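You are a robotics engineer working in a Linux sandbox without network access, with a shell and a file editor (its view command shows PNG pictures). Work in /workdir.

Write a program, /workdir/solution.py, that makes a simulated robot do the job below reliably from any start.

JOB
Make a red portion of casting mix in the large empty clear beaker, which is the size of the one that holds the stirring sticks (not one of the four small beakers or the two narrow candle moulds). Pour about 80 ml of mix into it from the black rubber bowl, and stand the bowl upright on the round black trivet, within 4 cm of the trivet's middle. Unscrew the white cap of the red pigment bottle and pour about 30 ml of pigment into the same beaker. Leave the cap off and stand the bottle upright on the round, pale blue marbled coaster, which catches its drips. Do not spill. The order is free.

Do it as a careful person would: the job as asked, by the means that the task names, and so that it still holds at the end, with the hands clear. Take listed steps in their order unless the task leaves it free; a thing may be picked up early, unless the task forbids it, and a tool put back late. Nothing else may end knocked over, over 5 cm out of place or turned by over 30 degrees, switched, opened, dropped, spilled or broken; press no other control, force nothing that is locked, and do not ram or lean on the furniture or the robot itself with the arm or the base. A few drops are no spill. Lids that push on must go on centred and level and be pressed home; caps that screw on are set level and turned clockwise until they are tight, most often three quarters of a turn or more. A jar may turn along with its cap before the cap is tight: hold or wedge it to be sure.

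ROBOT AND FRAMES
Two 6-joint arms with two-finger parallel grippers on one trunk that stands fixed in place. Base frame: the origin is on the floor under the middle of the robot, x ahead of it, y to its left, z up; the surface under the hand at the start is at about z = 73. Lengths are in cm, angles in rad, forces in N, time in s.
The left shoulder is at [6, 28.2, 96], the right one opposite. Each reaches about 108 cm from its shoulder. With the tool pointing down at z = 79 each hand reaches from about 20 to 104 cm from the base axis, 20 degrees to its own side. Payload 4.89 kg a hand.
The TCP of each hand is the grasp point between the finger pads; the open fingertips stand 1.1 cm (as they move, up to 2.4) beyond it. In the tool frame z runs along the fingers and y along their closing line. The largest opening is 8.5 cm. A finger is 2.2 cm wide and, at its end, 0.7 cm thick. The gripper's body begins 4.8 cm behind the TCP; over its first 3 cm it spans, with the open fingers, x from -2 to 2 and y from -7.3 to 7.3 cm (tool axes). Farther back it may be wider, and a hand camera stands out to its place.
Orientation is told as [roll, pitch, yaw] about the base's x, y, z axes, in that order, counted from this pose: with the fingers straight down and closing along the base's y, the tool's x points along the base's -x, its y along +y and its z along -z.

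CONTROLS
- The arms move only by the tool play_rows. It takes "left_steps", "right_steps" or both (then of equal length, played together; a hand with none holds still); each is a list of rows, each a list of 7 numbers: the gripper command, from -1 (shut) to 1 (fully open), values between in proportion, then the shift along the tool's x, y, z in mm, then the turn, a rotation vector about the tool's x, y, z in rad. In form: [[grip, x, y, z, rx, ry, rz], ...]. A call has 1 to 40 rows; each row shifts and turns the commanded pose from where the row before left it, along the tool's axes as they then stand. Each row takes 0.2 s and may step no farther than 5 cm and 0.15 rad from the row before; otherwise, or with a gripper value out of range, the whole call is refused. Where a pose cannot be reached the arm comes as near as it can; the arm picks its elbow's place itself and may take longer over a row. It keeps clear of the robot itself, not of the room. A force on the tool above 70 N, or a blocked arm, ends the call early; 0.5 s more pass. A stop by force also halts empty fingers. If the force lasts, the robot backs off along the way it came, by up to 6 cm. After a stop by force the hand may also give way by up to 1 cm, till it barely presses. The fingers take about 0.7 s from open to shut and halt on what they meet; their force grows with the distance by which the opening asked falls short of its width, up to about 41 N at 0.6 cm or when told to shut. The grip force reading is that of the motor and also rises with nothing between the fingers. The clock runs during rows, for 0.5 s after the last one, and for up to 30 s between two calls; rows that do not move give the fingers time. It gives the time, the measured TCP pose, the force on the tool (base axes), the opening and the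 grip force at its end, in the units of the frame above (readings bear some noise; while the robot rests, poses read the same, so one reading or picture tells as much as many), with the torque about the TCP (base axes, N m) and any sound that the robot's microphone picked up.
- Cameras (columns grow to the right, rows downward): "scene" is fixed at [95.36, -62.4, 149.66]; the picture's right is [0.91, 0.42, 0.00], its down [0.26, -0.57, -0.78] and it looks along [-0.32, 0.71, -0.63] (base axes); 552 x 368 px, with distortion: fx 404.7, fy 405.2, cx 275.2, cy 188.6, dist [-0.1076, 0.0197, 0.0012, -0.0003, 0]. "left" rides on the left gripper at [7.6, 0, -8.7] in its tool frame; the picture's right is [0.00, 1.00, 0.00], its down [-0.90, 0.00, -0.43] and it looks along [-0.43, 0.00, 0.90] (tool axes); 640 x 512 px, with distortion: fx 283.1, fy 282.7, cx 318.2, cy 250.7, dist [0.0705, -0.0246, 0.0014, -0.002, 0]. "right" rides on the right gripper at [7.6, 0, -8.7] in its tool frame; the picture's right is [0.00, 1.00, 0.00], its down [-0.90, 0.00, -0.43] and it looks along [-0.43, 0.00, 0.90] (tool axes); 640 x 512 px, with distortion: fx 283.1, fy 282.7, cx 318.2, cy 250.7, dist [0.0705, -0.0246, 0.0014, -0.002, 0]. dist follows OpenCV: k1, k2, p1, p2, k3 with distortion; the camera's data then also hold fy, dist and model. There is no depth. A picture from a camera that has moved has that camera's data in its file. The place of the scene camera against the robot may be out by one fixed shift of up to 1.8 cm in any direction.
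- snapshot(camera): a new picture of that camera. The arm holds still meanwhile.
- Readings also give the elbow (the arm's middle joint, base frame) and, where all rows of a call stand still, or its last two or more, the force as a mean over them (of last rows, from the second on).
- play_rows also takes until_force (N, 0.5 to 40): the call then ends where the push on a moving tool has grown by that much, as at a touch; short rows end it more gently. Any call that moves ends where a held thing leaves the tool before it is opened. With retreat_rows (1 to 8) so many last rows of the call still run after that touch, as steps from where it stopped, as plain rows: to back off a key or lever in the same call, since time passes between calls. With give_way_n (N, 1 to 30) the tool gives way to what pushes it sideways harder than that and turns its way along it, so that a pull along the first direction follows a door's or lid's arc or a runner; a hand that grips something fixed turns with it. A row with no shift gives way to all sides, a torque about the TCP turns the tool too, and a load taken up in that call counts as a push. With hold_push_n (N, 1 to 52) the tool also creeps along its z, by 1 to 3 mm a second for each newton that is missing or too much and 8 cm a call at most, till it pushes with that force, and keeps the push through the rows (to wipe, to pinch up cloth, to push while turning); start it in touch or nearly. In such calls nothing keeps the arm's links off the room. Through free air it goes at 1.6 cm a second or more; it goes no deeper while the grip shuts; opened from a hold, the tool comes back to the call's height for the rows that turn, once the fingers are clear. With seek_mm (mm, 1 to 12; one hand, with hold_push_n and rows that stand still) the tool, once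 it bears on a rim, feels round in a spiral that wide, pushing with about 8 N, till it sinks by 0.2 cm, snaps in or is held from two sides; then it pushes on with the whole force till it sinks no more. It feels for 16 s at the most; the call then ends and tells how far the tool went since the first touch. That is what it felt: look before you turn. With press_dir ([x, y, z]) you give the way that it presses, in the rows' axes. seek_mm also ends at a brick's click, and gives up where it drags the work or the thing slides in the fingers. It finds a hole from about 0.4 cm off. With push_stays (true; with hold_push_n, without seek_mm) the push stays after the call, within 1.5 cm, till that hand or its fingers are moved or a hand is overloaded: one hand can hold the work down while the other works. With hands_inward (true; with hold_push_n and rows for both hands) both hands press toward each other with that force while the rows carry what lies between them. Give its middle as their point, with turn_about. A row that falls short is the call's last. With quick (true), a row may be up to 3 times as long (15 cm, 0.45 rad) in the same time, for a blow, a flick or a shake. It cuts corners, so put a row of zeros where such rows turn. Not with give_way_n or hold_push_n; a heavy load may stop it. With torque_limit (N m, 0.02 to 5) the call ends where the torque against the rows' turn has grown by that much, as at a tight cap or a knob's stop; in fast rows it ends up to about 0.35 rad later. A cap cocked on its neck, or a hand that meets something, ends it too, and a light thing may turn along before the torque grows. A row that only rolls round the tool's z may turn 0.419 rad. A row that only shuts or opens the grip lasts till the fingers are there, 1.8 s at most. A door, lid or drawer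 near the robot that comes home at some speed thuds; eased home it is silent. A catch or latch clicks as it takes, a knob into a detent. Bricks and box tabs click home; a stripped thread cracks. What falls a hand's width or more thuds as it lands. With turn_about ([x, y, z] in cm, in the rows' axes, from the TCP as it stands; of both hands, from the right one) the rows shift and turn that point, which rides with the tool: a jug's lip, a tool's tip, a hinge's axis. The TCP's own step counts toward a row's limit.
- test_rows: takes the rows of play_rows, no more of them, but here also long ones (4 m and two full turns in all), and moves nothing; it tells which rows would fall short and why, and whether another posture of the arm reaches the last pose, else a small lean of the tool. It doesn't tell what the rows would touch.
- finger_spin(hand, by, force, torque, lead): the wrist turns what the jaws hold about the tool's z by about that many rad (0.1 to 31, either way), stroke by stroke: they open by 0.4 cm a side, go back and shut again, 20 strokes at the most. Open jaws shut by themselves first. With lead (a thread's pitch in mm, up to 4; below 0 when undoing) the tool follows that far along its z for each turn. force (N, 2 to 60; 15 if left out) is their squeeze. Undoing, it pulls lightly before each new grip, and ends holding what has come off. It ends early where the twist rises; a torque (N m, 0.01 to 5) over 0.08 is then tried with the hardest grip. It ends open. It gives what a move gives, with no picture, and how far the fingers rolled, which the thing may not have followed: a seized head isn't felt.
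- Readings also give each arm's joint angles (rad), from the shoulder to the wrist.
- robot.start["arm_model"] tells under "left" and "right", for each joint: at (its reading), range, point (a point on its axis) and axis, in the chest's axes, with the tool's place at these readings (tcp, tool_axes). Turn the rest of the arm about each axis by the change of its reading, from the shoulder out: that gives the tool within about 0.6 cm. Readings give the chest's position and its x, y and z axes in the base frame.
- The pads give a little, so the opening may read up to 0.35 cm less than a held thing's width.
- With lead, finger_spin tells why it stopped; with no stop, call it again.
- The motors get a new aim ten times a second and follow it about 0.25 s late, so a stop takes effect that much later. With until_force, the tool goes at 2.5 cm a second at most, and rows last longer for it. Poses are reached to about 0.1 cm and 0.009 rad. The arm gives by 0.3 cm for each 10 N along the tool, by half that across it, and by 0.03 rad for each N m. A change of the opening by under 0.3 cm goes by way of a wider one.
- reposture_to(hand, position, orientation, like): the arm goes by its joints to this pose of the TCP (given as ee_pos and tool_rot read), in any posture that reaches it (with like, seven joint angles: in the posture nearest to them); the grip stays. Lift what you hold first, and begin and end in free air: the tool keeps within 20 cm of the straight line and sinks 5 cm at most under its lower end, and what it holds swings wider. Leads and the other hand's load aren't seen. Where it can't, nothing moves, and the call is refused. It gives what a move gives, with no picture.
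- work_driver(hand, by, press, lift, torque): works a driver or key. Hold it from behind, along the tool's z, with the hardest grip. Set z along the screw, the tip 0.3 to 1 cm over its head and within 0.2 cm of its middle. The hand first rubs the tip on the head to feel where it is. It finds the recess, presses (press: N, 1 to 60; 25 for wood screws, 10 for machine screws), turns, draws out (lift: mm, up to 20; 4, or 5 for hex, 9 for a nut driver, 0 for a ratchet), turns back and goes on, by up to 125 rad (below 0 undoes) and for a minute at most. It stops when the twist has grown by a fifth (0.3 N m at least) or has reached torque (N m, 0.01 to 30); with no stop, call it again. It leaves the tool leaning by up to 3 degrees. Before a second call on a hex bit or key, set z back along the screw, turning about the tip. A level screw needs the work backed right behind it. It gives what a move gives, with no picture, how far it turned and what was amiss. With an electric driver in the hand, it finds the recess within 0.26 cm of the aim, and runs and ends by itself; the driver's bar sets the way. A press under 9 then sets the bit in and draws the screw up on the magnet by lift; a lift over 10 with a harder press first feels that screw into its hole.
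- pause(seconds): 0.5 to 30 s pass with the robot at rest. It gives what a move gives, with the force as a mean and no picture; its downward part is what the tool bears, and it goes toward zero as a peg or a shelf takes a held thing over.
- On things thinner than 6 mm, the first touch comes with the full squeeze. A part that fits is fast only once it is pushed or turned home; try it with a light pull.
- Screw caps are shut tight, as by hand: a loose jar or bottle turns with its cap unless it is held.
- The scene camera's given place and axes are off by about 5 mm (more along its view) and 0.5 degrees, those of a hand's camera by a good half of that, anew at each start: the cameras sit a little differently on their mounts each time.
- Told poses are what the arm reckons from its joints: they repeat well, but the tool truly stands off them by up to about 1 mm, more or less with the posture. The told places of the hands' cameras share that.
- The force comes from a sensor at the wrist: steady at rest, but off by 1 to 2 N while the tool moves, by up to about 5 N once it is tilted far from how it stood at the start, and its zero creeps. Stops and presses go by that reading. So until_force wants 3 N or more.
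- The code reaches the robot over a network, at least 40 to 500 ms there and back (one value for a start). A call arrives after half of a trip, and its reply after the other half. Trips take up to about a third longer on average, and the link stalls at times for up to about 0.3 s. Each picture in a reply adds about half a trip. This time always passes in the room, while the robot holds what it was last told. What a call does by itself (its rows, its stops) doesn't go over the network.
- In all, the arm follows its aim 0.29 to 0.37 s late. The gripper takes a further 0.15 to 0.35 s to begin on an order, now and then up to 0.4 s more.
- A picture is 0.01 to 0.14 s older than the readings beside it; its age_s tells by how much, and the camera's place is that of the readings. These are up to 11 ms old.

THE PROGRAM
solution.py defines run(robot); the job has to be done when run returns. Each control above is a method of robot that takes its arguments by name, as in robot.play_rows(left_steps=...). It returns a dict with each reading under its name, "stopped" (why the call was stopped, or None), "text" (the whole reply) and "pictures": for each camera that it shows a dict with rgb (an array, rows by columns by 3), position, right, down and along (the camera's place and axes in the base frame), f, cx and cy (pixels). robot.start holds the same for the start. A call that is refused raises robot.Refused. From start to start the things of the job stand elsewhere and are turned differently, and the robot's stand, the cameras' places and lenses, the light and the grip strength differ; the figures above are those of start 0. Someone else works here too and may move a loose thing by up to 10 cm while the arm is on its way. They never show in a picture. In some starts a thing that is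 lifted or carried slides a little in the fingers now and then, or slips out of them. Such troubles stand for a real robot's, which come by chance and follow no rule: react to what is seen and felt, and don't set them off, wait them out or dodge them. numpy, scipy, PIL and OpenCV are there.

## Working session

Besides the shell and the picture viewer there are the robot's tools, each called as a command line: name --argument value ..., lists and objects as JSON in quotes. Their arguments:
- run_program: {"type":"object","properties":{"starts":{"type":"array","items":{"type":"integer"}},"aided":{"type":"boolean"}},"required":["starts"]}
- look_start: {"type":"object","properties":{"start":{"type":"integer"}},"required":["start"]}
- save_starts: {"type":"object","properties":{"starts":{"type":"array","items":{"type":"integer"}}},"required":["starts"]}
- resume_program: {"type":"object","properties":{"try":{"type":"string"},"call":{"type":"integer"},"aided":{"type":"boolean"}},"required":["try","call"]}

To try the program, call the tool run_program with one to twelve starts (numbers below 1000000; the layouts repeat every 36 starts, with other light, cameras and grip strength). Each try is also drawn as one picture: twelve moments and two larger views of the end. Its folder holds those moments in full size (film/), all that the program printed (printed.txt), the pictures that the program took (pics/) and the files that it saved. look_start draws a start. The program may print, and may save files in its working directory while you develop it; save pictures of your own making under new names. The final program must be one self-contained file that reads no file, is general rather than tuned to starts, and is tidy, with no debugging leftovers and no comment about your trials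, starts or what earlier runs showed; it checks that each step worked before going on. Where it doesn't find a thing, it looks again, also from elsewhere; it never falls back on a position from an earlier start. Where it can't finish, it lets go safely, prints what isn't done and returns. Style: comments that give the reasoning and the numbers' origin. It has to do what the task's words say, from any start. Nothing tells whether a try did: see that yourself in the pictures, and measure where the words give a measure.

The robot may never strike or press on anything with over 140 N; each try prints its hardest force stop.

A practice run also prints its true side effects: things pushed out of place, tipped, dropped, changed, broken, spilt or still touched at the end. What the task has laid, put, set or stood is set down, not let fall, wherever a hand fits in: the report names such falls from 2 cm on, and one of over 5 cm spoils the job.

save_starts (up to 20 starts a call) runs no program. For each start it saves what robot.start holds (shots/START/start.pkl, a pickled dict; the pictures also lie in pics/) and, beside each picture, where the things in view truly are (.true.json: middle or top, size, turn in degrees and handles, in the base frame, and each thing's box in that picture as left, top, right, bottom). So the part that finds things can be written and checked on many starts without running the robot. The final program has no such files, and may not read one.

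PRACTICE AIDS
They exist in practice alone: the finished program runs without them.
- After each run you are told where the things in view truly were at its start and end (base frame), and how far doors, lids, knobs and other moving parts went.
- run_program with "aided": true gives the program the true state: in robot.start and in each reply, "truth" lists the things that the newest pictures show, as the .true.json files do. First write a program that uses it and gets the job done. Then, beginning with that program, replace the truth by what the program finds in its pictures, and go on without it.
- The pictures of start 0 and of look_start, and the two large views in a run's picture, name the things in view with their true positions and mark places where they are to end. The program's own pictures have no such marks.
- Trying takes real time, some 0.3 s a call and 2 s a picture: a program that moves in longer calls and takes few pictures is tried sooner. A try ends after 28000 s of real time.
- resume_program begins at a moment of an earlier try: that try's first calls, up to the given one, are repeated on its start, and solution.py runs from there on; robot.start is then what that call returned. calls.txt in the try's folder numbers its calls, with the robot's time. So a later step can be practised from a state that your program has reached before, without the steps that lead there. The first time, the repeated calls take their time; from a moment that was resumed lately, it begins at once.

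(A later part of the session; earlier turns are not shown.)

```bash
cd /workdir/dev; wc -l src/*.py; cat src/p1.py src/p3.py
```

```text
   78 src/dbg.py
   82 src/p1.py
  231 src/p2.py
  139 src/p2b.py
  310 src/p3.py
  482 src/p4.py
 1322 total
import contextlib
import functools
import itertools
from dataclasses import dataclass, replace

import cv2
import numpy as np
from scipy import ndimage
from scipy.spatial.distance import cdist
from scipy.spatial.transform import Rotation

HANDS = ("left", "right")
OTHER = {"left": "right", "right": "left"}
SIDE = {"left": 1, "right": -1}
TABLE = 73.0    # height of the work surface, from the task
WIDEST = 8.5    # largest opening of the jaws
EMPTY = 0.1     # jaws that shut farther hold nothing; on the bowl's wall they read 0.3 to 0.5
CAMERA = (7.6, 0, -8.7)    # a hand camera's place in the tool frame


class Failed(Exception):
    """A step could not be done; the message says why."""


class Blocked(Failed):
    """There is no room for a move, so it was not begun."""


class Moved(Failed):
    """A thing has been found somewhere else than the step was planned for."""


# ---------------------------------------------------------------- geometry

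X, Y, Z = np.eye(3)
FINGERS_DOWN = np.diag([-1.0, 1, -1, 1])
inv = np.linalg.inv


def shift(x=0.0, y=0.0, z=0.0):
    pose = np.eye(4)
    pose[:3, 3] = x, y, z
    return pose


def turn(degrees):
    """The pose that turns about a vector by the vector's length."""
    pose = np.eye(4)
    pose[:3, :3] = cv2.Rodrigues(np.radians(np.asarray(degrees, float)))[0]
    return pose


def turn_of(pose):
    return np.degrees(Rotation.from_matrix(pose[:3, :3]).as_rotvec())


def pitched(degrees):
    """The tool pointing along x and so far below level, its camera under it."""
    return turn((degrees - 90) * Y) @ FINGERS_DOWN


def moved(pose, points):
    return np.asarray(points, float) @ pose[:3, :3].T + pose[:3, 3]


def norm(vectors):
    return np.linalg.norm(vectors, axis=-1)


def apart(pose, other):
    """The distance between two places, seen from above."""
    return norm((pose - other)[:2, 3])


def best(options):
    return max(options, key=lambda option: option[0])


def rings(profile, count=72):
    """Points on the circles (radius, height) about the z axis."""
    angle = np.linspace(0, 2 * np.pi, count, endpoint=False)
    return np.vstack([np.c_[r * np.cos(angle), r * np.sin(angle), np.full(count, h)] for r, h in profile])


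# ------------------------------------------------------------ the arm's body

# Lengths as robot.start["arm_model"] gives them, for the right arm; the left one is its mirror image.
SHOULDER = np.array([6.0, -42.0, 96.0])
UPPER_ARM, FOREARM, WRIST_ASIDE, WRIST_LINK, WRIST_TO_TCP = 42.5, 39.2, 13.4, 10.0, 24.2
# The joints' ranges, cut to where the arm keeps off the trunk and the wrist off its singular pose.
JOINTS_LOW = np.array([-2.0, -0.9, 0.0, -1.0, 0.3, -3.0])
JOINTS_HIGH = np.array([2.0, 1.9, 2.75, 4.6, 2.85, 3.0])
BLOCKED = -10.0    # the room of a pose that cannot be reached
AMPLE = 4.0        # more room than this is no better


def solve_arm(hand, pose):
    """The joint angles for a tool pose, and balls (x, y, z, radius) that wrap the arm; None out of reach."""
    mirror = np.array([1, -SIDE[hand], 1])
    tool_x, tool_z, tcp = pose[:3, [0, 2, 3]].T * mirror
    wrist = tcp - WRIST_TO_TCP * tool_z - SHOULDER
    if norm(wrist[:2]) < WRIST_ASIDE + 5:
        return None
    swing = np.arctan2(wrist[1], wrist[0]) - np.arcsin(WRIST_ASIDE / norm(wrist[:2]))
    out, aside = np.array([[np.cos(swing), np.sin(swing), 0], [-np.sin(swing), np.cos(swing), 0]])
    slant = np.arctan2(-tool_z[2], tool_z @ out)
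    link = np.sin(slant) * out + np.cos(slant) * Z
    hinge = wrist - WRIST_LINK * link - WRIST_ASIDE * aside
    if norm(hinge) > UPPER_ARM + FOREARM - 0.3:
        return None
    bend = np.arccos(max(-1, (hinge @ hinge - UPPER_ARM ** 2 - FOREARM ** 2) / (2 * UPPER_ARM * FOREARM)))
    lean = np.arctan2(hinge @ out, hinge[2]) - np.arctan2(FOREARM * np.sin(bend), UPPER_ARM + FOREARM * np.cos(bend))
    joints = np.array([swing, lean, bend, lean + bend + np.pi / 2 - slant, np.arccos(tool_z @ aside),
                       np.arctan2(np.linalg.det([tool_x, link, tool_z]), -link @ tool_x)])
    if (joints < JOINTS_LOW).any() or (joints > JOINTS_HIGH).any():
        return None
    elbow, step = UPPER_ARM * (np.sin(lean) * out + np.cos(lean) * Z), WRIST_ASIDE * aside
    # The links of a UR5e; each wrist housing runs on some 2 cm past its joint.
    links = [(0 * step, step, 6.5, 3), (step, elbow + step, 6, 7), (elbow, hinge, 4.8, 8),
             (hinge, hinge + step, 4.3, 3), (hinge + step - 2 * link, wrist, 4.3, 3),
             (wrist - 2 * tool_z, wrist + 4 * tool_z, 4.3, 2)]
    return joints, np.array([[*(SHOULDER + a + (b - a) * k / (n - 1)) * mirror, radius]
                             for a, b, radius, n in links for k in range(n)])


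def hand_balls(pose, width):
    """Balls that wrap the gripper, its camera and the box on its back, as the other hand's camera shows them."""
    y = width / 2
    finger = [(y + 0.4, 0.6, 1.2), (y + 0.5, -1.2, 1.2), (y + 1.3, -3.2, 1.9), (y / 2 + 3.3, -6.3, 2.0), (2.5, -7, 2.3)]
    balls = np.array([(0, side * y, z, radius) for y, z, radius in finger for side in (1, -1)]
                     + [(0, 0, -10.5, 3.9), (0, 0, -14, 3.9), (0, 0, -18, 4.7),
                        (8.3, 0, -10.1, 2.0), (5.5, 0, -11, 1.7), (-3.8, 0, -10.4, 2.5)])
    return np.c_[moved(pose, balls[:, :3]), balls[:, 3]]


def gap(balls, others):
    return (cdist(balls[:, :3], others[:, :3]) - balls[:, 3:] - others[:, 3]).min()


def gap_to_posts(balls, posts):
    """The least distance from balls to upright cylinders (x, y, radius, top)."""
    posts = np.array(list(posts)).reshape(-1, 4)
    beside, over = cdist(balls[:, :2], posts[:, :2]) - posts[:, 2], balls[:, 2:3] - posts[:, 3]
    distance = np.hypot(np.maximum(beside, 0), np.maximum(over, 0)) + np.minimum(np.maximum(beside, over), 0)
    return (distance - balls[:, 3:]).min(initial=99)


def arm_balls(hand, pose, width):
    arm = solve_arm(hand, pose)
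    return np.vstack([hand_balls(pose, width)] + ([arm[1]] if arm else []))


# An idle arm waits high up on its own side.
PARKED = {hand: shift(45, 50 * SIDE[hand], 107) @ pitched(90) for hand in HANDS}
PARKED_BALLS = {hand: arm_balls(hand, PARKED[hand], WIDEST) for hand in HANDS}


# ------------------------------------------------------------- the vessels

@dataclass
class Load:
    """How a thing is held. Its frame has z up its axis from the foot."""
    name: str
    grasps: list        # tool poses in its frame, the best liked first
    opening: float      # of the jaws on the way in
    thickness: tuple    # the range of the opening's reading when it is held
    balls: list         # (x, y, z, radius) that wrap it


@dataclass
class Vessel(Load):
    """A load that is poured from, toward its x."""
    rest: str           # what it is stood on in the end
    leeway: float       # how far from that thing's middle
    portion: float      # ml to pour
    lip: tuple
    fall: float         # the lip's height over the beaker's rim that leaves its wall 1 cm clear of the rim
    onset: float        # the tilt in degrees at which it begins to run
    ml_per_degree: float


# The bowl is wider than the jaws, so its rim is pinched, the fingers along its wall, which leans out by
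# 14.5 degrees. Leaning the hand along the rim lets it reach a far beaker.
BOWL = Vessel(
    name="bowl", opening=3.5, thickness=(EMPTY, 1.3),
    grasps=[shift(-6.25, 0, 7.75 + abs(lean) / 100) @ turn(-14.5 * Y) @ turn(side * Z) @ pitched(90 - lean)
            for lean in (0, 20, -20, 35, -35) for side in (90, -90)],
    balls=[(0, 0, 4.5, 5.3)] + [(*point, 2.4) for point in rings([(4.6, 7.4)], 10)],
    rest="trivet", leeway=3.0, portion=80, lip=(6.45, 0, 8.75), fall=3.3, onset=42.8, ml_per_degree=8.8)
# The bottle is gripped round its body, from above at a slant. The fingers stop short of its axis, since they
# come forward as they shut. Gripping it askew to the pour lets it reach a far beaker.
BOTTLE = Vessel(
    name="bottle", opening=WIDEST, thickness=(6.2, 7.2),
    grasps=[turn(skew * Z) @ shift(-0.4, 0, height) @ pitched(pitch)
            for skew in (0, 30, -30, 50, -50) for pitch, height in ((55, 6.2), (45, 5.6), (35, 5.0))],
    balls=[(0, 0, 2.4, 3.9), (0, 0, 5, 3.7), (0, 0, 8.6, 2.4)],
    rest="coaster", leeway=1.2, portion=30, lip=(1.7, 0, 10.0), fall=4.0, onset=77.0, ml_per_degree=4.8)
CAPPED = replace(BOTTLE, name="capped bottle", grasps=BOTTLE.grasps[:3])
# The fingertips end at the cap's lower edge.
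CAP = Load(name="cap", opening=5.6, thickness=(3.8, 4.5), grasps=[shift(z=2.25) @ pitched(90)],
           balls=[(0, 0, 0.8, 2.3)])
CAP_GRASP = shift(z=8.75) @ CAP.grasps[0]    # in the bottle's frame
# While the cap is turned the holding hand lies flat enough to leave the other hand room over it.
STEADYING = shift(-0.5, 0, 4.8) @ pitched(35)
STROKE = 30     # degrees to either side; farther, and the fingers would meet the holding hand
WAY_IN = shift(-2, 0, 8)    # from here a hand comes in: over a vessel's top, and along the bowl's wall
# The watching hand's camera is 22 cm from the beaker and 12 cm up, and looks 20 degrees down.
WATCHING = shift(-10.5, 0, 11.2) @ pitched(45)
BRINK = 8    # degrees short of the onset at which a vessel waits over the beaker


def tilted(vessel, degrees):
    """The vessel's pose in the beaker's frame. As it tips, its lip closes in on a point just short of the axis."""
    away = max(0.0, 1 - degrees / (vessel.onset - BRINK))
    return (shift(-1.0 - 4 * away, 0, 9.8 + vessel.fall + 7 * away)
            @ turn(degrees * Y) @ shift(*-np.array(vessel.lip)))


def headings(pose, step=15):
    return [shift(*pose[:3, 3]) @ turn(degrees * Z) for degrees in range(0, 360, step)]


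# ---------------------------------------------------------------- planning

class Planner:
    """Chooses the poses and ways that leave the arms the most room."""

    def __init__(self):
        self.places = {}     # the job's things: name -> pose of its foot
        self.clutter = []    # all else that stands about, as cylinders

    def post(self, name):
        radius, height = np.vstack(SHAPES[name]).max(0)
        return (*self.places[name][:2, 3], radius, self.places[name][2, 3] + height)

    def top(self, name):
        x, y, _, z = self.post(name)
        return shift(x, y, z)

    def room(self, hand, poses, width, close=(), load=None):
        """The least room (cm) along these poses, and the balls swept. Things in close are neared on purpose."""
        swept, last = [], None
        for pose in poses:
            arm = solve_arm(hand, pose)
            if arm is None or (last is not None and abs(arm[0] - last).max() > 2):
                return BLOCKED, None
            last, gripper = arm[0], hand_balls(pose, width)
            if gap(gripper, arm[1][:18]) < 2:
                return BLOCKED, None
            swept += [arm[1], gripper]
        body = swept = np.vstack(swept)
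        if load is not None:
            swept = np.vstack([body] + [np.c_[moved(pose, load[:, :3]), load[:, 3]] for pose in poses])
        posts = self.clutter + [self.post(name) for name in self.places if name not in close]
        # The trunk's beam runs under both shoulders.
        beam = [(6, y, 12, 81) for y in range(-50, 51, 10)]
        wrists = body[body[:, 3] > 4]
        return min(gap_to_posts(swept, posts + beam), (wrists[:, 2] - wrists[:, 3]).min() - TABLE,
                   gap(swept, PARKED_BALLS[OTHER[hand]]) - 1), swept

    @staticmethod
    def worth(room, hand, pose):
        """Room counts until it is ample; beyond that, an arm near the middle of its ranges is preferred."""
        if room == BLOCKED:
            return room
        joints = solve_arm(hand, pose)[0]
        return min(room, AMPLE) + 0.02 * min(room, 10) - 0.05 * abs(joints[5]) - 0.2 * max(0, 0.8 - joints[2])

    def stand(self, hand, vessel, grasp, place, close=()):
        """The best heading for taking the vessel up at a place, or putting it down there: (worth, pose)."""
        def rate(pose):
            room, _ = self.room(hand, [pose @ WAY_IN @ grasp, pose @ grasp], vessel.opening, (vessel.name, *close))
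            return self.worth(room, hand, pose @ grasp), pose
        return best(map(rate, headings(place, 10)))

    def pair(self, hand, first, second):
        """The best two of (pose, tool pose, room, swept), for this hand and the other: (worth, pose, pose)."""
        def shortlist(hand, options):
            rated = [(self.worth(room, hand, tool), pose, swept) for pose, tool, room, swept in options]
            return [option for option in rated if option[0] > -1]
        top = (BLOCKED, None, None)
        for (a, pose_a, swept_a), (b, pose_b, swept_b) in itertools.product(shortlist(hand, first),
                                                                             shortlist(OTHER[hand], second)):
            worth = 0.9 * min(a, b) + 0.1 * max(a, b)
            if worth > top[0]:
                top = best([top, (min(worth, gap(swept_a, swept_b) - 1), pose_a, pose_b)])
        return top

    def pouring(self, hand, vessel, grasp):
        """The beaker's frames for the hand that pours and the hand that watches: (worth, pose, pose)."""
        steepest = vessel.onset + vessel.portion / vessel.ml_per_degree + 5
        pours, watches = [], []
        for frame in headings(self.places["beaker"]):
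            tools = [frame @ tilted(vessel, degrees) @ grasp for degrees in np.linspace(0, steepest, 4)]
            pours.append((frame, tools[-1], *self.room(hand, tools, vessel.thickness[1], ("beaker", vessel.name),
                                                       load_balls(vessel, grasp))))
            tools = [shift(z=10) @ frame @ WATCHING, frame @ WATCHING]
            watches.append((frame, tools[-1], *self.room(OTHER[hand], tools, WIDEST, (vessel.name,))))
        return self.pair(hand, pours, watches)

    def uncapping(self, place):
        """The hand that holds the bottle, and the bottle's frames for it and the other: (worth, hand, pose, pose)."""
        options = [(BLOCKED, None, None, None)]
        for hand, frame in itertools.product(HANDS, headings(place, 10)):
            tools = [frame @ WAY_IN @ STEADYING, frame @ STEADYING]
            room, _ = self.room(hand, tools, WIDEST, (CAPPED.name,))
            if room < -1:
                continue
            holder = arm_balls(hand, tools[-1], WIDEST)
            for turned in (frame @ turn(180 * Z), frame.copy()):
                strokes = [turned @ turn(degrees * Z) @ CAP_GRASP for degrees in (-STROKE, STROKE)]
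                free, swept = self.room(OTHER[hand], strokes + [shift(z=12) @ strokes[-1], shift(z=12) @ strokes[0]],
                                        CAP.opening, (CAPPED.name,))
                if free > -1:
                    # The two grippers work closer than their balls allow, so only the arm is checked.
                    between = gap(holder, swept[swept[:, 3] > 4]) - 1
                    options.append((min(self.worth(min(room, between), hand, tools[-1]),
                                        self.worth(free, OTHER[hand], strokes[0])), hand, frame, turned))
        return best(options)

    def free_spots(self, leave_out):
        """Bare places between the job's things, hence surely on the table; the barest first, 6 cm apart."""
        hull = cv2.convexHull(np.array([pose[:2, 3] for pose in self.places.values()], np.float32))
        posts = np.array(self.clutter + [self.post(name) for name in self.places if name != leave_out])
        grid = np.array([spot for spot in itertools.product(range(30, 95, 2), range(-46, 47, 2))
                         if cv2.pointPolygonTest(hull, spot, True) > -2]).reshape(-1, 2)
        bare, spots = (cdist(grid, posts[:, :2]) - posts[:, 2]).min(1), []
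        for k in np.argsort(-bare):
            spot = shift(*grid[k], TABLE)
            if bare[k] > 5 and all(apart(spot, other) >= 6 for other in spots):
                spots.append(spot)
        return spots

    def cap_spot(self, hand):
        """A place for the cap, rather away from the beaker, round which both hands will work: (worth, pose)."""
        options = [self.stand(hand, CAP, CAP.grasps[0], spot) for spot in self.free_spots(CAP.name)[:8]]
        return best([(worth + 0.02 * min(25, apart(pose, self.places["beaker"])), pose) for worth, pose in options]
                    + [(BLOCKED, None)])

    def raised(self, hand, pose, load, floor):
        """The pose lifted until hand and load are over floor, and drawn in where that is out of reach."""
        balls = hand_balls(pose, WIDEST)
        if load is not None:
            balls = np.vstack([balls, np.c_[moved(pose, load[:, :3]), load[:, 3]]])
        pose = shift(z=max(0, floor - (balls[:, 2] - balls[:, 3]).min())) @ pose
        inward = SHOULDER[:2] * [1, -SIDE[hand]] - pose[:2, 3]
        for _ in range(8):
            if solve_arm(hand, pose) is None:
                pose = shift(*inward / norm(inward)) @ pose
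        return pose

    def route(self, hand, start, goal, width, load, close, other):
        """A way up, across and down, as (room, legs); other are the balls of the other arm."""
        top = (BLOCKED, None)
        for floor, detour, extra in itertools.product((TABLE + 17, TABLE + 25, TABLE + 35),
                                                      ((0, 0), (-12, 0), (15, 0), (0, 15), (0, -15)), (0, 1)):
            high, over = self.raised(hand, start, load, floor), self.raised(hand, goal, load, floor)
            legs = [leg(start, high), leg(high, over, detour, extra), leg(over, goal)]
            poses = [way(part) for way, count in zip(legs, (3, 16, 3)) for part in np.linspace(0, 1, count)]
            room, swept = self.room(hand, poses[1:-1], width, close, load)
            if room > top[0]:
                top = best([top, (min(room, gap(swept, other) - 1), legs)])
            if top[0] > 2:
                break
        return top


def feasible(plan, purpose):
    """What a plan chose, if it leaves any room. The balls are generous, so a slight overlap is no touch."""
    if plan[0] < -0.5:
        raise Blocked(f"there is no room to {purpose}")
    return plan[1:]


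def load_balls(load, grasp):
    balls = np.array(load.balls, float)
    return np.c_[moved(inv(grasp), balls[:, :3]), balls[:, 3]]


def leg(start, goal, detour=(0, 0), long_way=False):
    """The pose along a move, as a function of 0..1. The turn about the vertical is kept apart from the
    rest, so that what is upright at both ends stays so, and so that it can go the other way round."""
    quaternion = Rotation.from_matrix(goal[:3, :3] @ start[:3, :3].T).as_quat()
    swing = (np.degrees(2 * np.arctan2(quaternion[2], quaternion[3])) + 180) % 360 - 180
    rest = turn_of(inv(start) @ turn(-swing * Z) @ goal)
    swing -= long_way * np.copysign(360, swing)

    def at(part):
        pose = turn(part * swing * Z) @ start @ turn(part * rest)
        pose[:3, 3] = start[:3, 3] + part * (goal[:3, 3] - start[:3, 3]) + 4 * part * (1 - part) * np.r_[detour, 0]
        return pose
    return at
```

```bash
cd /workdir/dev; cat src/p4.py
```

```text
# ------------------------------------------------------------------ moving

# Paces as (cm, degrees) a row.
FAST, CARRYING, CAREFUL, LIFTING, FEELING = (4.5, 8.0), (3.0, 6.0), (1.5, 3.0), (0.5, 3.0), (0.15, 1.0)


def steps(way, pace):
    """Poses for the rows of a move. It starts and ends at half pace, so that liquid does not slosh."""
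    nudges = [inv(way(part)) @ way(part + 0.01) for part in (0, 0.5, 0.99)]
    length = 100 * max(max(norm(nudge[:3, 3]) / pace[0], norm(turn_of(nudge)) / pace[1]) for nudge in nudges)
    if length < 0.01:
        return []
    shares = np.cumsum([0.5] + [1] * int(length) + [0.5])
    return [way(part) for part in shares / shares[-1]]


class Arms:
    """The robot, in poses instead of rows."""

    def __init__(self, robot):
        self.robot, self.reply = robot, robot.start
        self.opening = dict.fromkeys(HANDS, WIDEST)    # what the jaws were last told

    def pose(self, hand):
        pose = shift(*self.reply[f"{hand}_ee_pos"])
        pose[:3, :3] = Rotation.from_euler("xyz", self.reply[f"{hand}_tool_rot"]).as_matrix()
        return pose @ FINGERS_DOWN

    def width(self, hand):
        return self.reply[f"{hand}_grip_width"]

    def balls(self, hand):
        return arm_balls(hand, self.pose(hand), self.width(hand))

    def play(self, paths, settle=0, start=None, **options):
        """Takes each hand through its poses, then lets it settle for some rows. Returns why it stopped, if it did.

        Rows count from the commanded pose. In free air that is the measured one; else give it as start."""
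        count = max(map(len, paths.values())) + settle
        rows = {}
        for hand, path in paths.items():
            poses = [self.pose(hand) if start is None else start, *path]
            poses += poses[-1:] * (count - len(path))
            nudges = [inv(a) @ b for a, b in zip(poses, poses[1:])]
            rows[f"{hand}_steps"] = [np.r_[2 * self.opening[hand] / WIDEST - 1, 10 * nudge[:3, 3],
                                           np.radians(turn_of(nudge))].tolist() for nudge in nudges]
        for first in range(0, count, 40):
            self.reply = self.robot.play_rows(**{key: part[first:first + 40] for key, part in rows.items()}, **options)
            if self.reply["stopped"]:
                return self.reply["stopped"]
        return None

    def follow(self, paths, settle=2, **options):
        """Like play, for a move that has to get to its end."""
        stopped = self.play(paths, settle, **options)
        if stopped:
            raise Failed(f"a move was stopped: {stopped}")
        for hand, path in paths.items():
            if path:
                miss = inv(path[-1]) @ self.pose(hand)
                if norm(miss[:3, 3]) > 1.2 or norm(turn_of(miss)) > 4:
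                    raise Failed(f"the {hand} hand did not get to its pose")

    def move(self, hand, *goals, pace=CAREFUL, **options):
        starts = (self.pose(hand), *goals)
        self.follow({hand: [pose for a, b in zip(starts, goals) for pose in steps(leg(a, b), pace)]}, **options)

    def jaws(self, hand, opening):
        self.opening[hand] = opening
        self.play({hand: []}, settle=1)

    def grips(self, hand, load):
        return load.thickness[0] < self.width(hand) < load.thickness[1]

    def feel(self, hand, rise):
        """Creeps up or down by so many cm. Returns whether something held the hand back."""
        pose = self.pose(hand)
        # The force reads up to 2 N off while the tool moves.
        return bool(self.play({hand: steps(leg(pose, shift(z=rise) @ pose), FEELING)}, until_force=4))

    def wait(self, seconds):
        self.reply = self.robot.pause(seconds=seconds)


# ----------------------------------------------------------------- the job

# Stops (x, y, heading) of the left hand for looking the bench over; the right hand mirrors them. Together
# they show every place within reach in two pictures or more. The second round is for what the first misses.
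SURVEYS = [[(36, 20, -25), (48, 36, 40), (64, 14, 0), (84, 16, 25), (82, 32, -70)],
           [(42, 16, 10), (58, 30, 15), (74, 15, -20), (80, 24, 50), (68, 38, -45)]]
BUMP = 12    # N; a hand that meets more than this on its way in has hit something


def again_if_moved(step):
    def persistent(*arguments):
        for _ in range(3):
            with contextlib.suppress(Moved):
                return step(*arguments)
        return step(*arguments)
    return persistent


class Job:
    def __init__(self, robot):
        self.arms, self.planner = Arms(robot), Planner()
        self.places = self.planner.places
        self.cameras = {hand: Camera(np.eye(4)) for hand in HANDS}
        self.held = {}                                             # hand -> (load, the tool's pose in its frame)
        self.poured = {BOWL.name: 0.0, BOTTLE.name: 0.0}           # ml in the beaker
        self.measured_out = set()                                  # the vessels whose portion is poured

    # -- looking

    def look(self, hand):
        view = View(self.arms.robot.snapshot(camera=hand)["pictures"][hand], self.cameras[hand])
        for part in finger_parts(self.arms.width(hand)):
            view.hide(moved(self.arms.pose(hand), part))
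        return view

    def look_past_load(self, hand):
        view = self.look(hand)
        if hand in self.held:
            load, grasp = self.held[hand]
            view.hide(moved(self.arms.pose(hand) @ inv(grasp), rings(np.vstack(SHAPES[load.name]))), 4)
        return view

    def survey(self):
        """Looks the whole bench over with both hands, and notes where everything stands."""
        views = []
        for stops in SURVEYS:
            self.arms.opening = dict.fromkeys(HANDS, WIDEST)
            for x, y, heading in stops:
                self.both({hand: shift(x, y * side, 105) @ turn(heading * side * Z) @ pitched(90)
                           for hand, side in SIDE.items()})
                views += [self.look(hand) for hand in HANDS]
            self.both(PARKED)
            missing = self.take_stock(Chart(views, (12, -75), (122, 75), 0.3))
            if not missing:
                return
        raise Failed(f"the {missing[0]} is nowhere to be seen standing")

    def take_stock(self, chart):
        """Finds the job's things and the clutter on the chart. Returns the names of those not found."""
        if not self.places:
            calibrate(chart, self.cameras.values())
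        bottle = BOTTLE.name if BOTTLE.name in self.places else CAPPED.name
        found = {}
        for name in ("bowl", bottle, "beaker", "trivet", "coaster"):
            last = self.places.get(name)
            on_top = found.get({"trivet": "bowl", "coaster": bottle}.get(name))
            if last is not None and on_top is not None and apart(on_top, last) < 4:
                found[name] = last    # mostly hidden, and it was looked at just before it was covered
            elif last is not None:
                found[name] = track(chart.views, name, last)
            if found.get(name) is None:
                found[name] = search(chart, name)
        missing = [name for name, place in found.items() if place is None]
        if not missing:
            self.places.update(found)
            self.places[BOTTLE.name if is_open(chart.views, found[bottle]) else CAPPED.name] = self.places.pop(bottle)
            # The scale's pan is hidden under the bowl at first.
            self.places.setdefault("scale", shift(*found["bowl"][:2, 3], TABLE))
            known = np.array([self.planner.post(name) for name in self.places if name != "scale"])
            self.planner.clutter = [post for post in find_clutter(chart)
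                                    if (norm(known[:, :2] - post[:2]) > known[:, 2]).all()]
        return missing

    def in_place(self, name, view, least=SURE):
        """Whether a thing stands where it was last seen; if so, its place is refined."""
        place = confirm(view, name, self.places[name], least)
        if place is not None:
            self.places[name] = place
        return place is not None

    def approach(self, hand, name, frame, tool):
        """Takes the hand to a pose in a thing's frame, and returns that frame as it is seen from there.

        The thing may have been moved meanwhile, so the hand looks from higher up before it comes down."""
        goal, close = frame @ tool, (name,) if name != "beaker" else ()
        back = (moved(goal, CAMERA) - frame[:3, 3]) * [1, 1, 0]

        def look_from(distance, degrees, height):
            offset = moved(turn(degrees * Z), distance * back / norm(back))
            self.travel(hand, self.planner.raised(hand, shift(*offset) @ goal, self.load(hand), TABLE + height), close)
            return self.look_past_load(hand)

        if self.in_place(name, look_from(7, 0, 17)):
            self.travel(hand, goal, close)
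            if self.in_place(name, self.look_past_load(hand)):
                return shift(*(self.places[name] - frame)[:2, 3]) @ frame
        views = []
        for degrees in (-50, 50, 0):
            with contextlib.suppress(Blocked):
                views.append(look_from(14, degrees, 24))
        place = track(views, name, self.places[name]) if views else None
        if place is None:
            raise Failed(f"the {name} is not where it stood")
        self.places[name] = place
        if apart(place, frame) > STILL:
            raise Moved(f"the {name} keeps being moved")
        self.travel(hand, goal, close)
        return shift(*(place - frame)[:2, 3]) @ frame

    def regauge(self, hand, *others):
        """Looks how the load lies in the fingers, where it settles and may slide. Returns whether it was seen."""
        load, grasp = self.held[hand]
        if self.arms.width(hand) < EMPTY:
            raise Failed(f"the {load.name} has slipped out of the fingers")
        grasp = in_hand([self.look(hand), *others], load.name, self.arms.pose(hand), grasp)
        if grasp is not None:
            self.held[hand] = load, grasp
        return grasp is not None

    # -- getting about

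    def both(self, goals):
        self.arms.follow({hand: steps(leg(self.arms.pose(hand), goals[hand]), FAST) for hand in HANDS}, settle=1)

    def load(self, hand):
        return load_balls(*self.held[hand]) if hand in self.held else None

    def travel(self, hand, goal, close=()):
        pace = FAST
        if hand in self.held:
            pace, close = CARRYING, (*close, self.held[hand][0].name)
        legs, = feasible(self.planner.route(hand, self.arms.pose(hand), goal, self.arms.width(hand), self.load(hand),
                                            close, self.arms.balls(OTHER[hand])), f"move the {hand} arm")
        self.arms.follow({hand: [pose for way in legs for pose in steps(way, pace)]})

    def park(self, hand):
        if norm((self.arms.pose(hand) - PARKED[hand])[:3, 3]) > 2:
            self.travel(hand, PARKED[hand])

    # -- taking and putting

    def choose_grasp(self, load, place, pour=False):
        """The way to take a load, pour from it and put it down at the place: (worth, hand, grasp)."""
        options = []
        for rank, grasp in enumerate(load.grasps):
            for hand in HANDS:
                worths = [self.planner.stand(hand, load, grasp, at)[0] for at in (self.places[load.name], place)]
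                if pour and min(worths) > 0:
                    worths.append(self.planner.pouring(hand, load, grasp)[0])
                options.append((min(worths) + 0.05 * np.mean(worths) - 0.05 * rank, hand, grasp))
            if best(options)[0] > 2.5:
                break
        return best(options)

    def seize(self, hand, load, frame, grasp):
        """Shuts the jaws on a standing thing. Returns its frame as it was seen."""
        self.park(OTHER[hand])
        self.arms.opening[hand] = load.opening
        frame = self.approach(hand, load.name, frame, WAY_IN @ grasp)
        self.arms.move(hand, frame @ WAY_IN @ grasp, frame @ grasp, until_force=BUMP)
        self.arms.jaws(hand, 0)
        if not self.arms.grips(hand, load):
            raise Failed(f"the jaws missed the {load.name}")
        return frame

    def release(self, hand, load, frame):
        self.arms.jaws(hand, load.opening)
        self.arms.move(hand, frame @ WAY_IN @ inv(frame) @ self.arms.pose(hand))

    @again_if_moved
    def pick(self, hand, load, grasp):
        frame, = feasible(self.planner.stand(hand, load, grasp, self.places[load.name]), f"take the {load.name}")
        frame = self.seize(hand, load, frame, grasp)
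        self.held[hand], self.places[load.name] = (load, grasp), frame
        self.arms.move(hand, shift(z=3) @ frame @ grasp, pace=LIFTING)
        self.regauge(hand)

    def set_down(self, hand, frame, gauged):
        """Lowers the load until what is under it bears it, and lets go. If it was not gauged, it may hang lower."""
        (load, grasp), height = self.held[hand], 2 if gauged else 6
        self.arms.move(hand, shift(z=height) @ frame @ grasp, until_force=BUMP)
        if not self.arms.feel(hand, -height - 2):
            raise Failed(f"nothing was felt under the {load.name}")
        del self.held[hand]
        self.places[load.name] = frame
        self.release(hand, load, frame)

    def put_at(self, hand, place):
        load, grasp = self.held[hand]
        frame, = feasible(self.planner.stand(hand, load, grasp, place), f"put the {load.name} down")
        self.travel(hand, frame @ WAY_IN @ grasp)
        self.set_down(hand, frame, self.regauge(hand))

    @again_if_moved
    def put_on_rest(self, hand):
        vessel, grasp = self.held[hand]
        frame, = feasible(self.planner.stand(hand, vessel, grasp, self.planner.top(vessel.rest)),
                          f"reach the {vessel.rest}")
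        frame = self.approach(hand, vessel.rest, frame, shift(z=1) @ WAY_IN @ grasp)
        self.set_down(hand, frame, self.regauge(hand))

    # -- pouring

    def tilt(self, hand, frame):
        axis = (inv(frame) @ self.arms.pose(hand) @ inv(self.held[hand][1]))[:3, 2]
        return np.degrees(np.arctan2(axis[0], axis[2]))

    def tip(self, hand, frame, degrees, per_row):
        (vessel, grasp), first = self.held[hand], self.tilt(hand, frame)
        poses = [frame @ tilted(vessel, angle) @ grasp
                 for angle in np.linspace(first, degrees, int(abs(degrees - first) / per_row) + 2)]
        self.arms.follow({hand: steps(leg(self.arms.pose(hand), poses[0]), CAREFUL) + poses[1:]})

    def gauge(self, hand):
        """Checks the beaker and the hold on the vessel, and returns the ml in the beaker."""
        self.arms.wait(1.5)    # for the last drops to fall and the surface to calm
        view, expected = self.look(OTHER[hand]), sum(self.poured.values())
        if not self.in_place("beaker", view, LIKELY):
            raise Moved("the beaker keeps being moved")
        if not self.regauge(hand, view):
            raise Failed(f"the {self.held[hand][0].name} lies askew in the fingers")
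        level = read_level(view, self.places["beaker"], expected) if expected else None
        return expected if level is None else level

    def measure_out(self, hand, frame):
        """Tips the vessel in a few dips, each a little farther, and has the other hand read the level between."""
        vessel, _ = self.held[hand]
        name, brink = vessel.name, vessel.onset - BRINK
        self.tip(hand, frame, brink, 3.0)
        level, running = self.gauge(hand), False
        degrees = vessel.onset + self.poured[name] / vessel.ml_per_degree
        for _ in range(8):
            farther = (vessel.portion - self.poured[name]) / vessel.ml_per_degree
            if farther < 0.5:    # the arm is no finer than that
                self.measured_out.add(name)
                return
            if not running:
                # Until something has run, the tilt is known to 3 degrees only.
                farther = min(farther, max(farther - 4, 1.5))
            degrees += farther
            booked = self.poured[name]
            self.poured[name] += farther * vessel.ml_per_degree    # this stands if the level cannot be read
            self.tip(hand, frame, degrees, 0.7)
            self.arms.wait(2.5)    # by then the stream has stopped
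            self.tip(hand, frame, brink, 2.0)
            believed = self.tilt(hand, frame)
            gain = self.gauge(hand) - level
            # If it has swung back in the fingers, the level may fall short for that; once made up for is enough.
            degrees -= max(0, believed - self.tilt(hand, frame))
            level, self.poured[name], running = level + gain, booked + gain, running or gain > 4
        raise Failed(f"too little runs out of the {name}")

    @again_if_moved
    def pour(self, hand):
        (vessel, grasp), watcher = self.held[hand], OTHER[hand]
        frame, seat = feasible(self.planner.pouring(hand, vessel, grasp), "pour")
        self.park(watcher)
        self.travel(hand, frame @ tilted(vessel, 0) @ grasp, ("beaker",))
        frame[:3, 3] = self.approach(watcher, "beaker", seat, WATCHING)[:3, 3]
        self.regauge(hand)
        try:
            self.measure_out(hand, frame)
        finally:
            self.tip(hand, frame, 0, 3.0)
        self.park(watcher)

    def serve(self, vessel):
        pour = vessel.name not in self.measured_out
        hand, grasp = feasible(self.choose_grasp(vessel, self.planner.top(vessel.rest), pour),
                               f"handle the {vessel.name}")
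        self.pick(hand, vessel, grasp)
        if pour:
            self.pour(hand)
        self.put_on_rest(hand)

    # -- the cap

    def make_room(self):
        """Stands the bottle on a barer spot if two hands have too little room where it is."""
        here = self.planner.uncapping(self.places[CAPPED.name])[0]
        if here > 1.5:
            return
        options = [(here + 0.5, None, None, None)]
        for spot in self.planner.free_spots(CAPPED.name)[:8]:
            worth, hand, grasp = self.choose_grasp(CAPPED, spot)
            options.append((min(worth + 1, self.planner.uncapping(spot)[0]), hand, grasp, spot))
            if options[-1][0] > 2.5:
                break
        _, hand, grasp, spot = best(options)
        if hand:
            self.pick(hand, CAPPED, grasp)
            self.put_at(hand, spot)

    def unscrew(self, hand, frame):
        """Turns the cap stroke by stroke, until it follows a light pull."""
        self.arms.opening[hand] = CAP.opening
        self.travel(hand, shift(z=12) @ frame @ turn(-STROKE * Z) @ CAP_GRASP)
        # The holding fingers may have shifted the bottle, and a hand off the axis binds the thread.
        if not self.in_place(CAPPED.name, self.look(hand), LIKELY):
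            raise Failed("the cap is not to be seen")
        frame[:3, 3] = self.places[CAPPED.name][:3, 3]
        back, forth = (frame @ turn(degrees * Z) @ CAP_GRASP for degrees in (-STROKE, STROKE))
        self.arms.move(hand, shift(z=3) @ back)
        self.arms.move(hand, back, until_force=BUMP)
        for _ in range(18):    # three full turns
            self.arms.jaws(hand, 0)
            if not self.arms.grips(hand, CAP):
                raise Failed("the jaws missed the cap")
            self.arms.follow({hand: steps(leg(back, forth), FAST)}, start=back, settle=0)
            if not self.arms.feel(hand, 2.5) and self.arms.grips(hand, CAP):
                self.held[hand] = CAP, CAP.grasps[0]
                self.places[BOTTLE.name] = self.places.pop(CAPPED.name)
                return
            self.arms.jaws(hand, CAP.opening)
            self.arms.move(hand, back, pace=FAST, settle=0)
        raise Failed("the cap does not come off")

    def lay_cap(self, hand):
        frame, = feasible(self.planner.cap_spot(hand), "lay the cap down")
        self.travel(hand, shift(z=3) @ frame @ CAP.grasps[0])
        self.set_down(hand, frame, True)

    @again_if_moved
    def uncap(self):
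        self.make_room()
        holder, frame, turned = feasible(self.planner.uncapping(self.places[CAPPED.name]), "unscrew the cap")
        hand = OTHER[holder]
        frame = self.seize(holder, CAPPED, frame, STEADYING)
        self.unscrew(hand, turned)
        self.rise(hand)
        self.park(hand)
        self.release(holder, CAPPED, frame)
        self.park(holder)
        self.lay_cap(hand)

    # -- the whole

    def rise(self, hand):
        self.arms.move(hand, self.planner.raised(hand, self.arms.pose(hand), self.load(hand), TABLE + 20))

    def clear_away(self):
        """Takes both hands out of the way, the upper one first. What a setback has left in them is put back."""
        for hand in sorted(HANDS, key=lambda hand: (hand in self.held, -self.arms.pose(hand)[2, 3])):
            if self.arms.width(hand) < EMPTY:
                self.held.pop(hand, None)
            if hand not in self.held and self.arms.opening[hand] == 0:
                self.arms.jaws(hand, min(WIDEST, self.arms.width(hand) + 2))
            self.rise(hand)
            if hand in self.held and self.held[hand][0] is CAP:
                self.lay_cap(hand)
            elif hand in self.held:
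                self.put_at(hand, self.places[self.held[hand][0].name])
            self.park(hand)

    def to_do(self):
        """What is left of the job, as (words, step). The bowl goes first: it stands in the way at the bottle."""
        left = []
        for vessel in (BOWL, BOTTLE):
            if vessel is BOTTLE and vessel.name not in self.places:
                left.append(("unscrew the cap", self.uncap))
            serve = functools.partial(self.serve, vessel)
            if vessel.name not in self.measured_out:
                left.append((f"pour {vessel.portion - self.poured[vessel.name]:.0f} ml from the {vessel.name}", serve))
            if vessel.name not in self.places or apart(self.places[vessel.name], self.places[vessel.rest]) > vessel.leeway:
                left.append((f"stand the {vessel.name} on the {vessel.rest}", serve))
        return left


def run(robot):
    job, setbacks = Job(robot), (Failed, robot.Refused)
    # Each round begins with a fresh look, which is also the check of the round before. Four do if all goes well.
    for _ in range(12):
        try:
            job.clear_away()
            job.survey()
            if not job.to_do():
                print("Done.")
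                return
            _, step = job.to_do()[0]
            step()
        except setbacks as reason:
            print(f"Setback: {reason}")
    with contextlib.suppress(*setbacks):
        job.clear_away()
    for words, _ in job.to_do():
        print(f"Not done: {words}")
```

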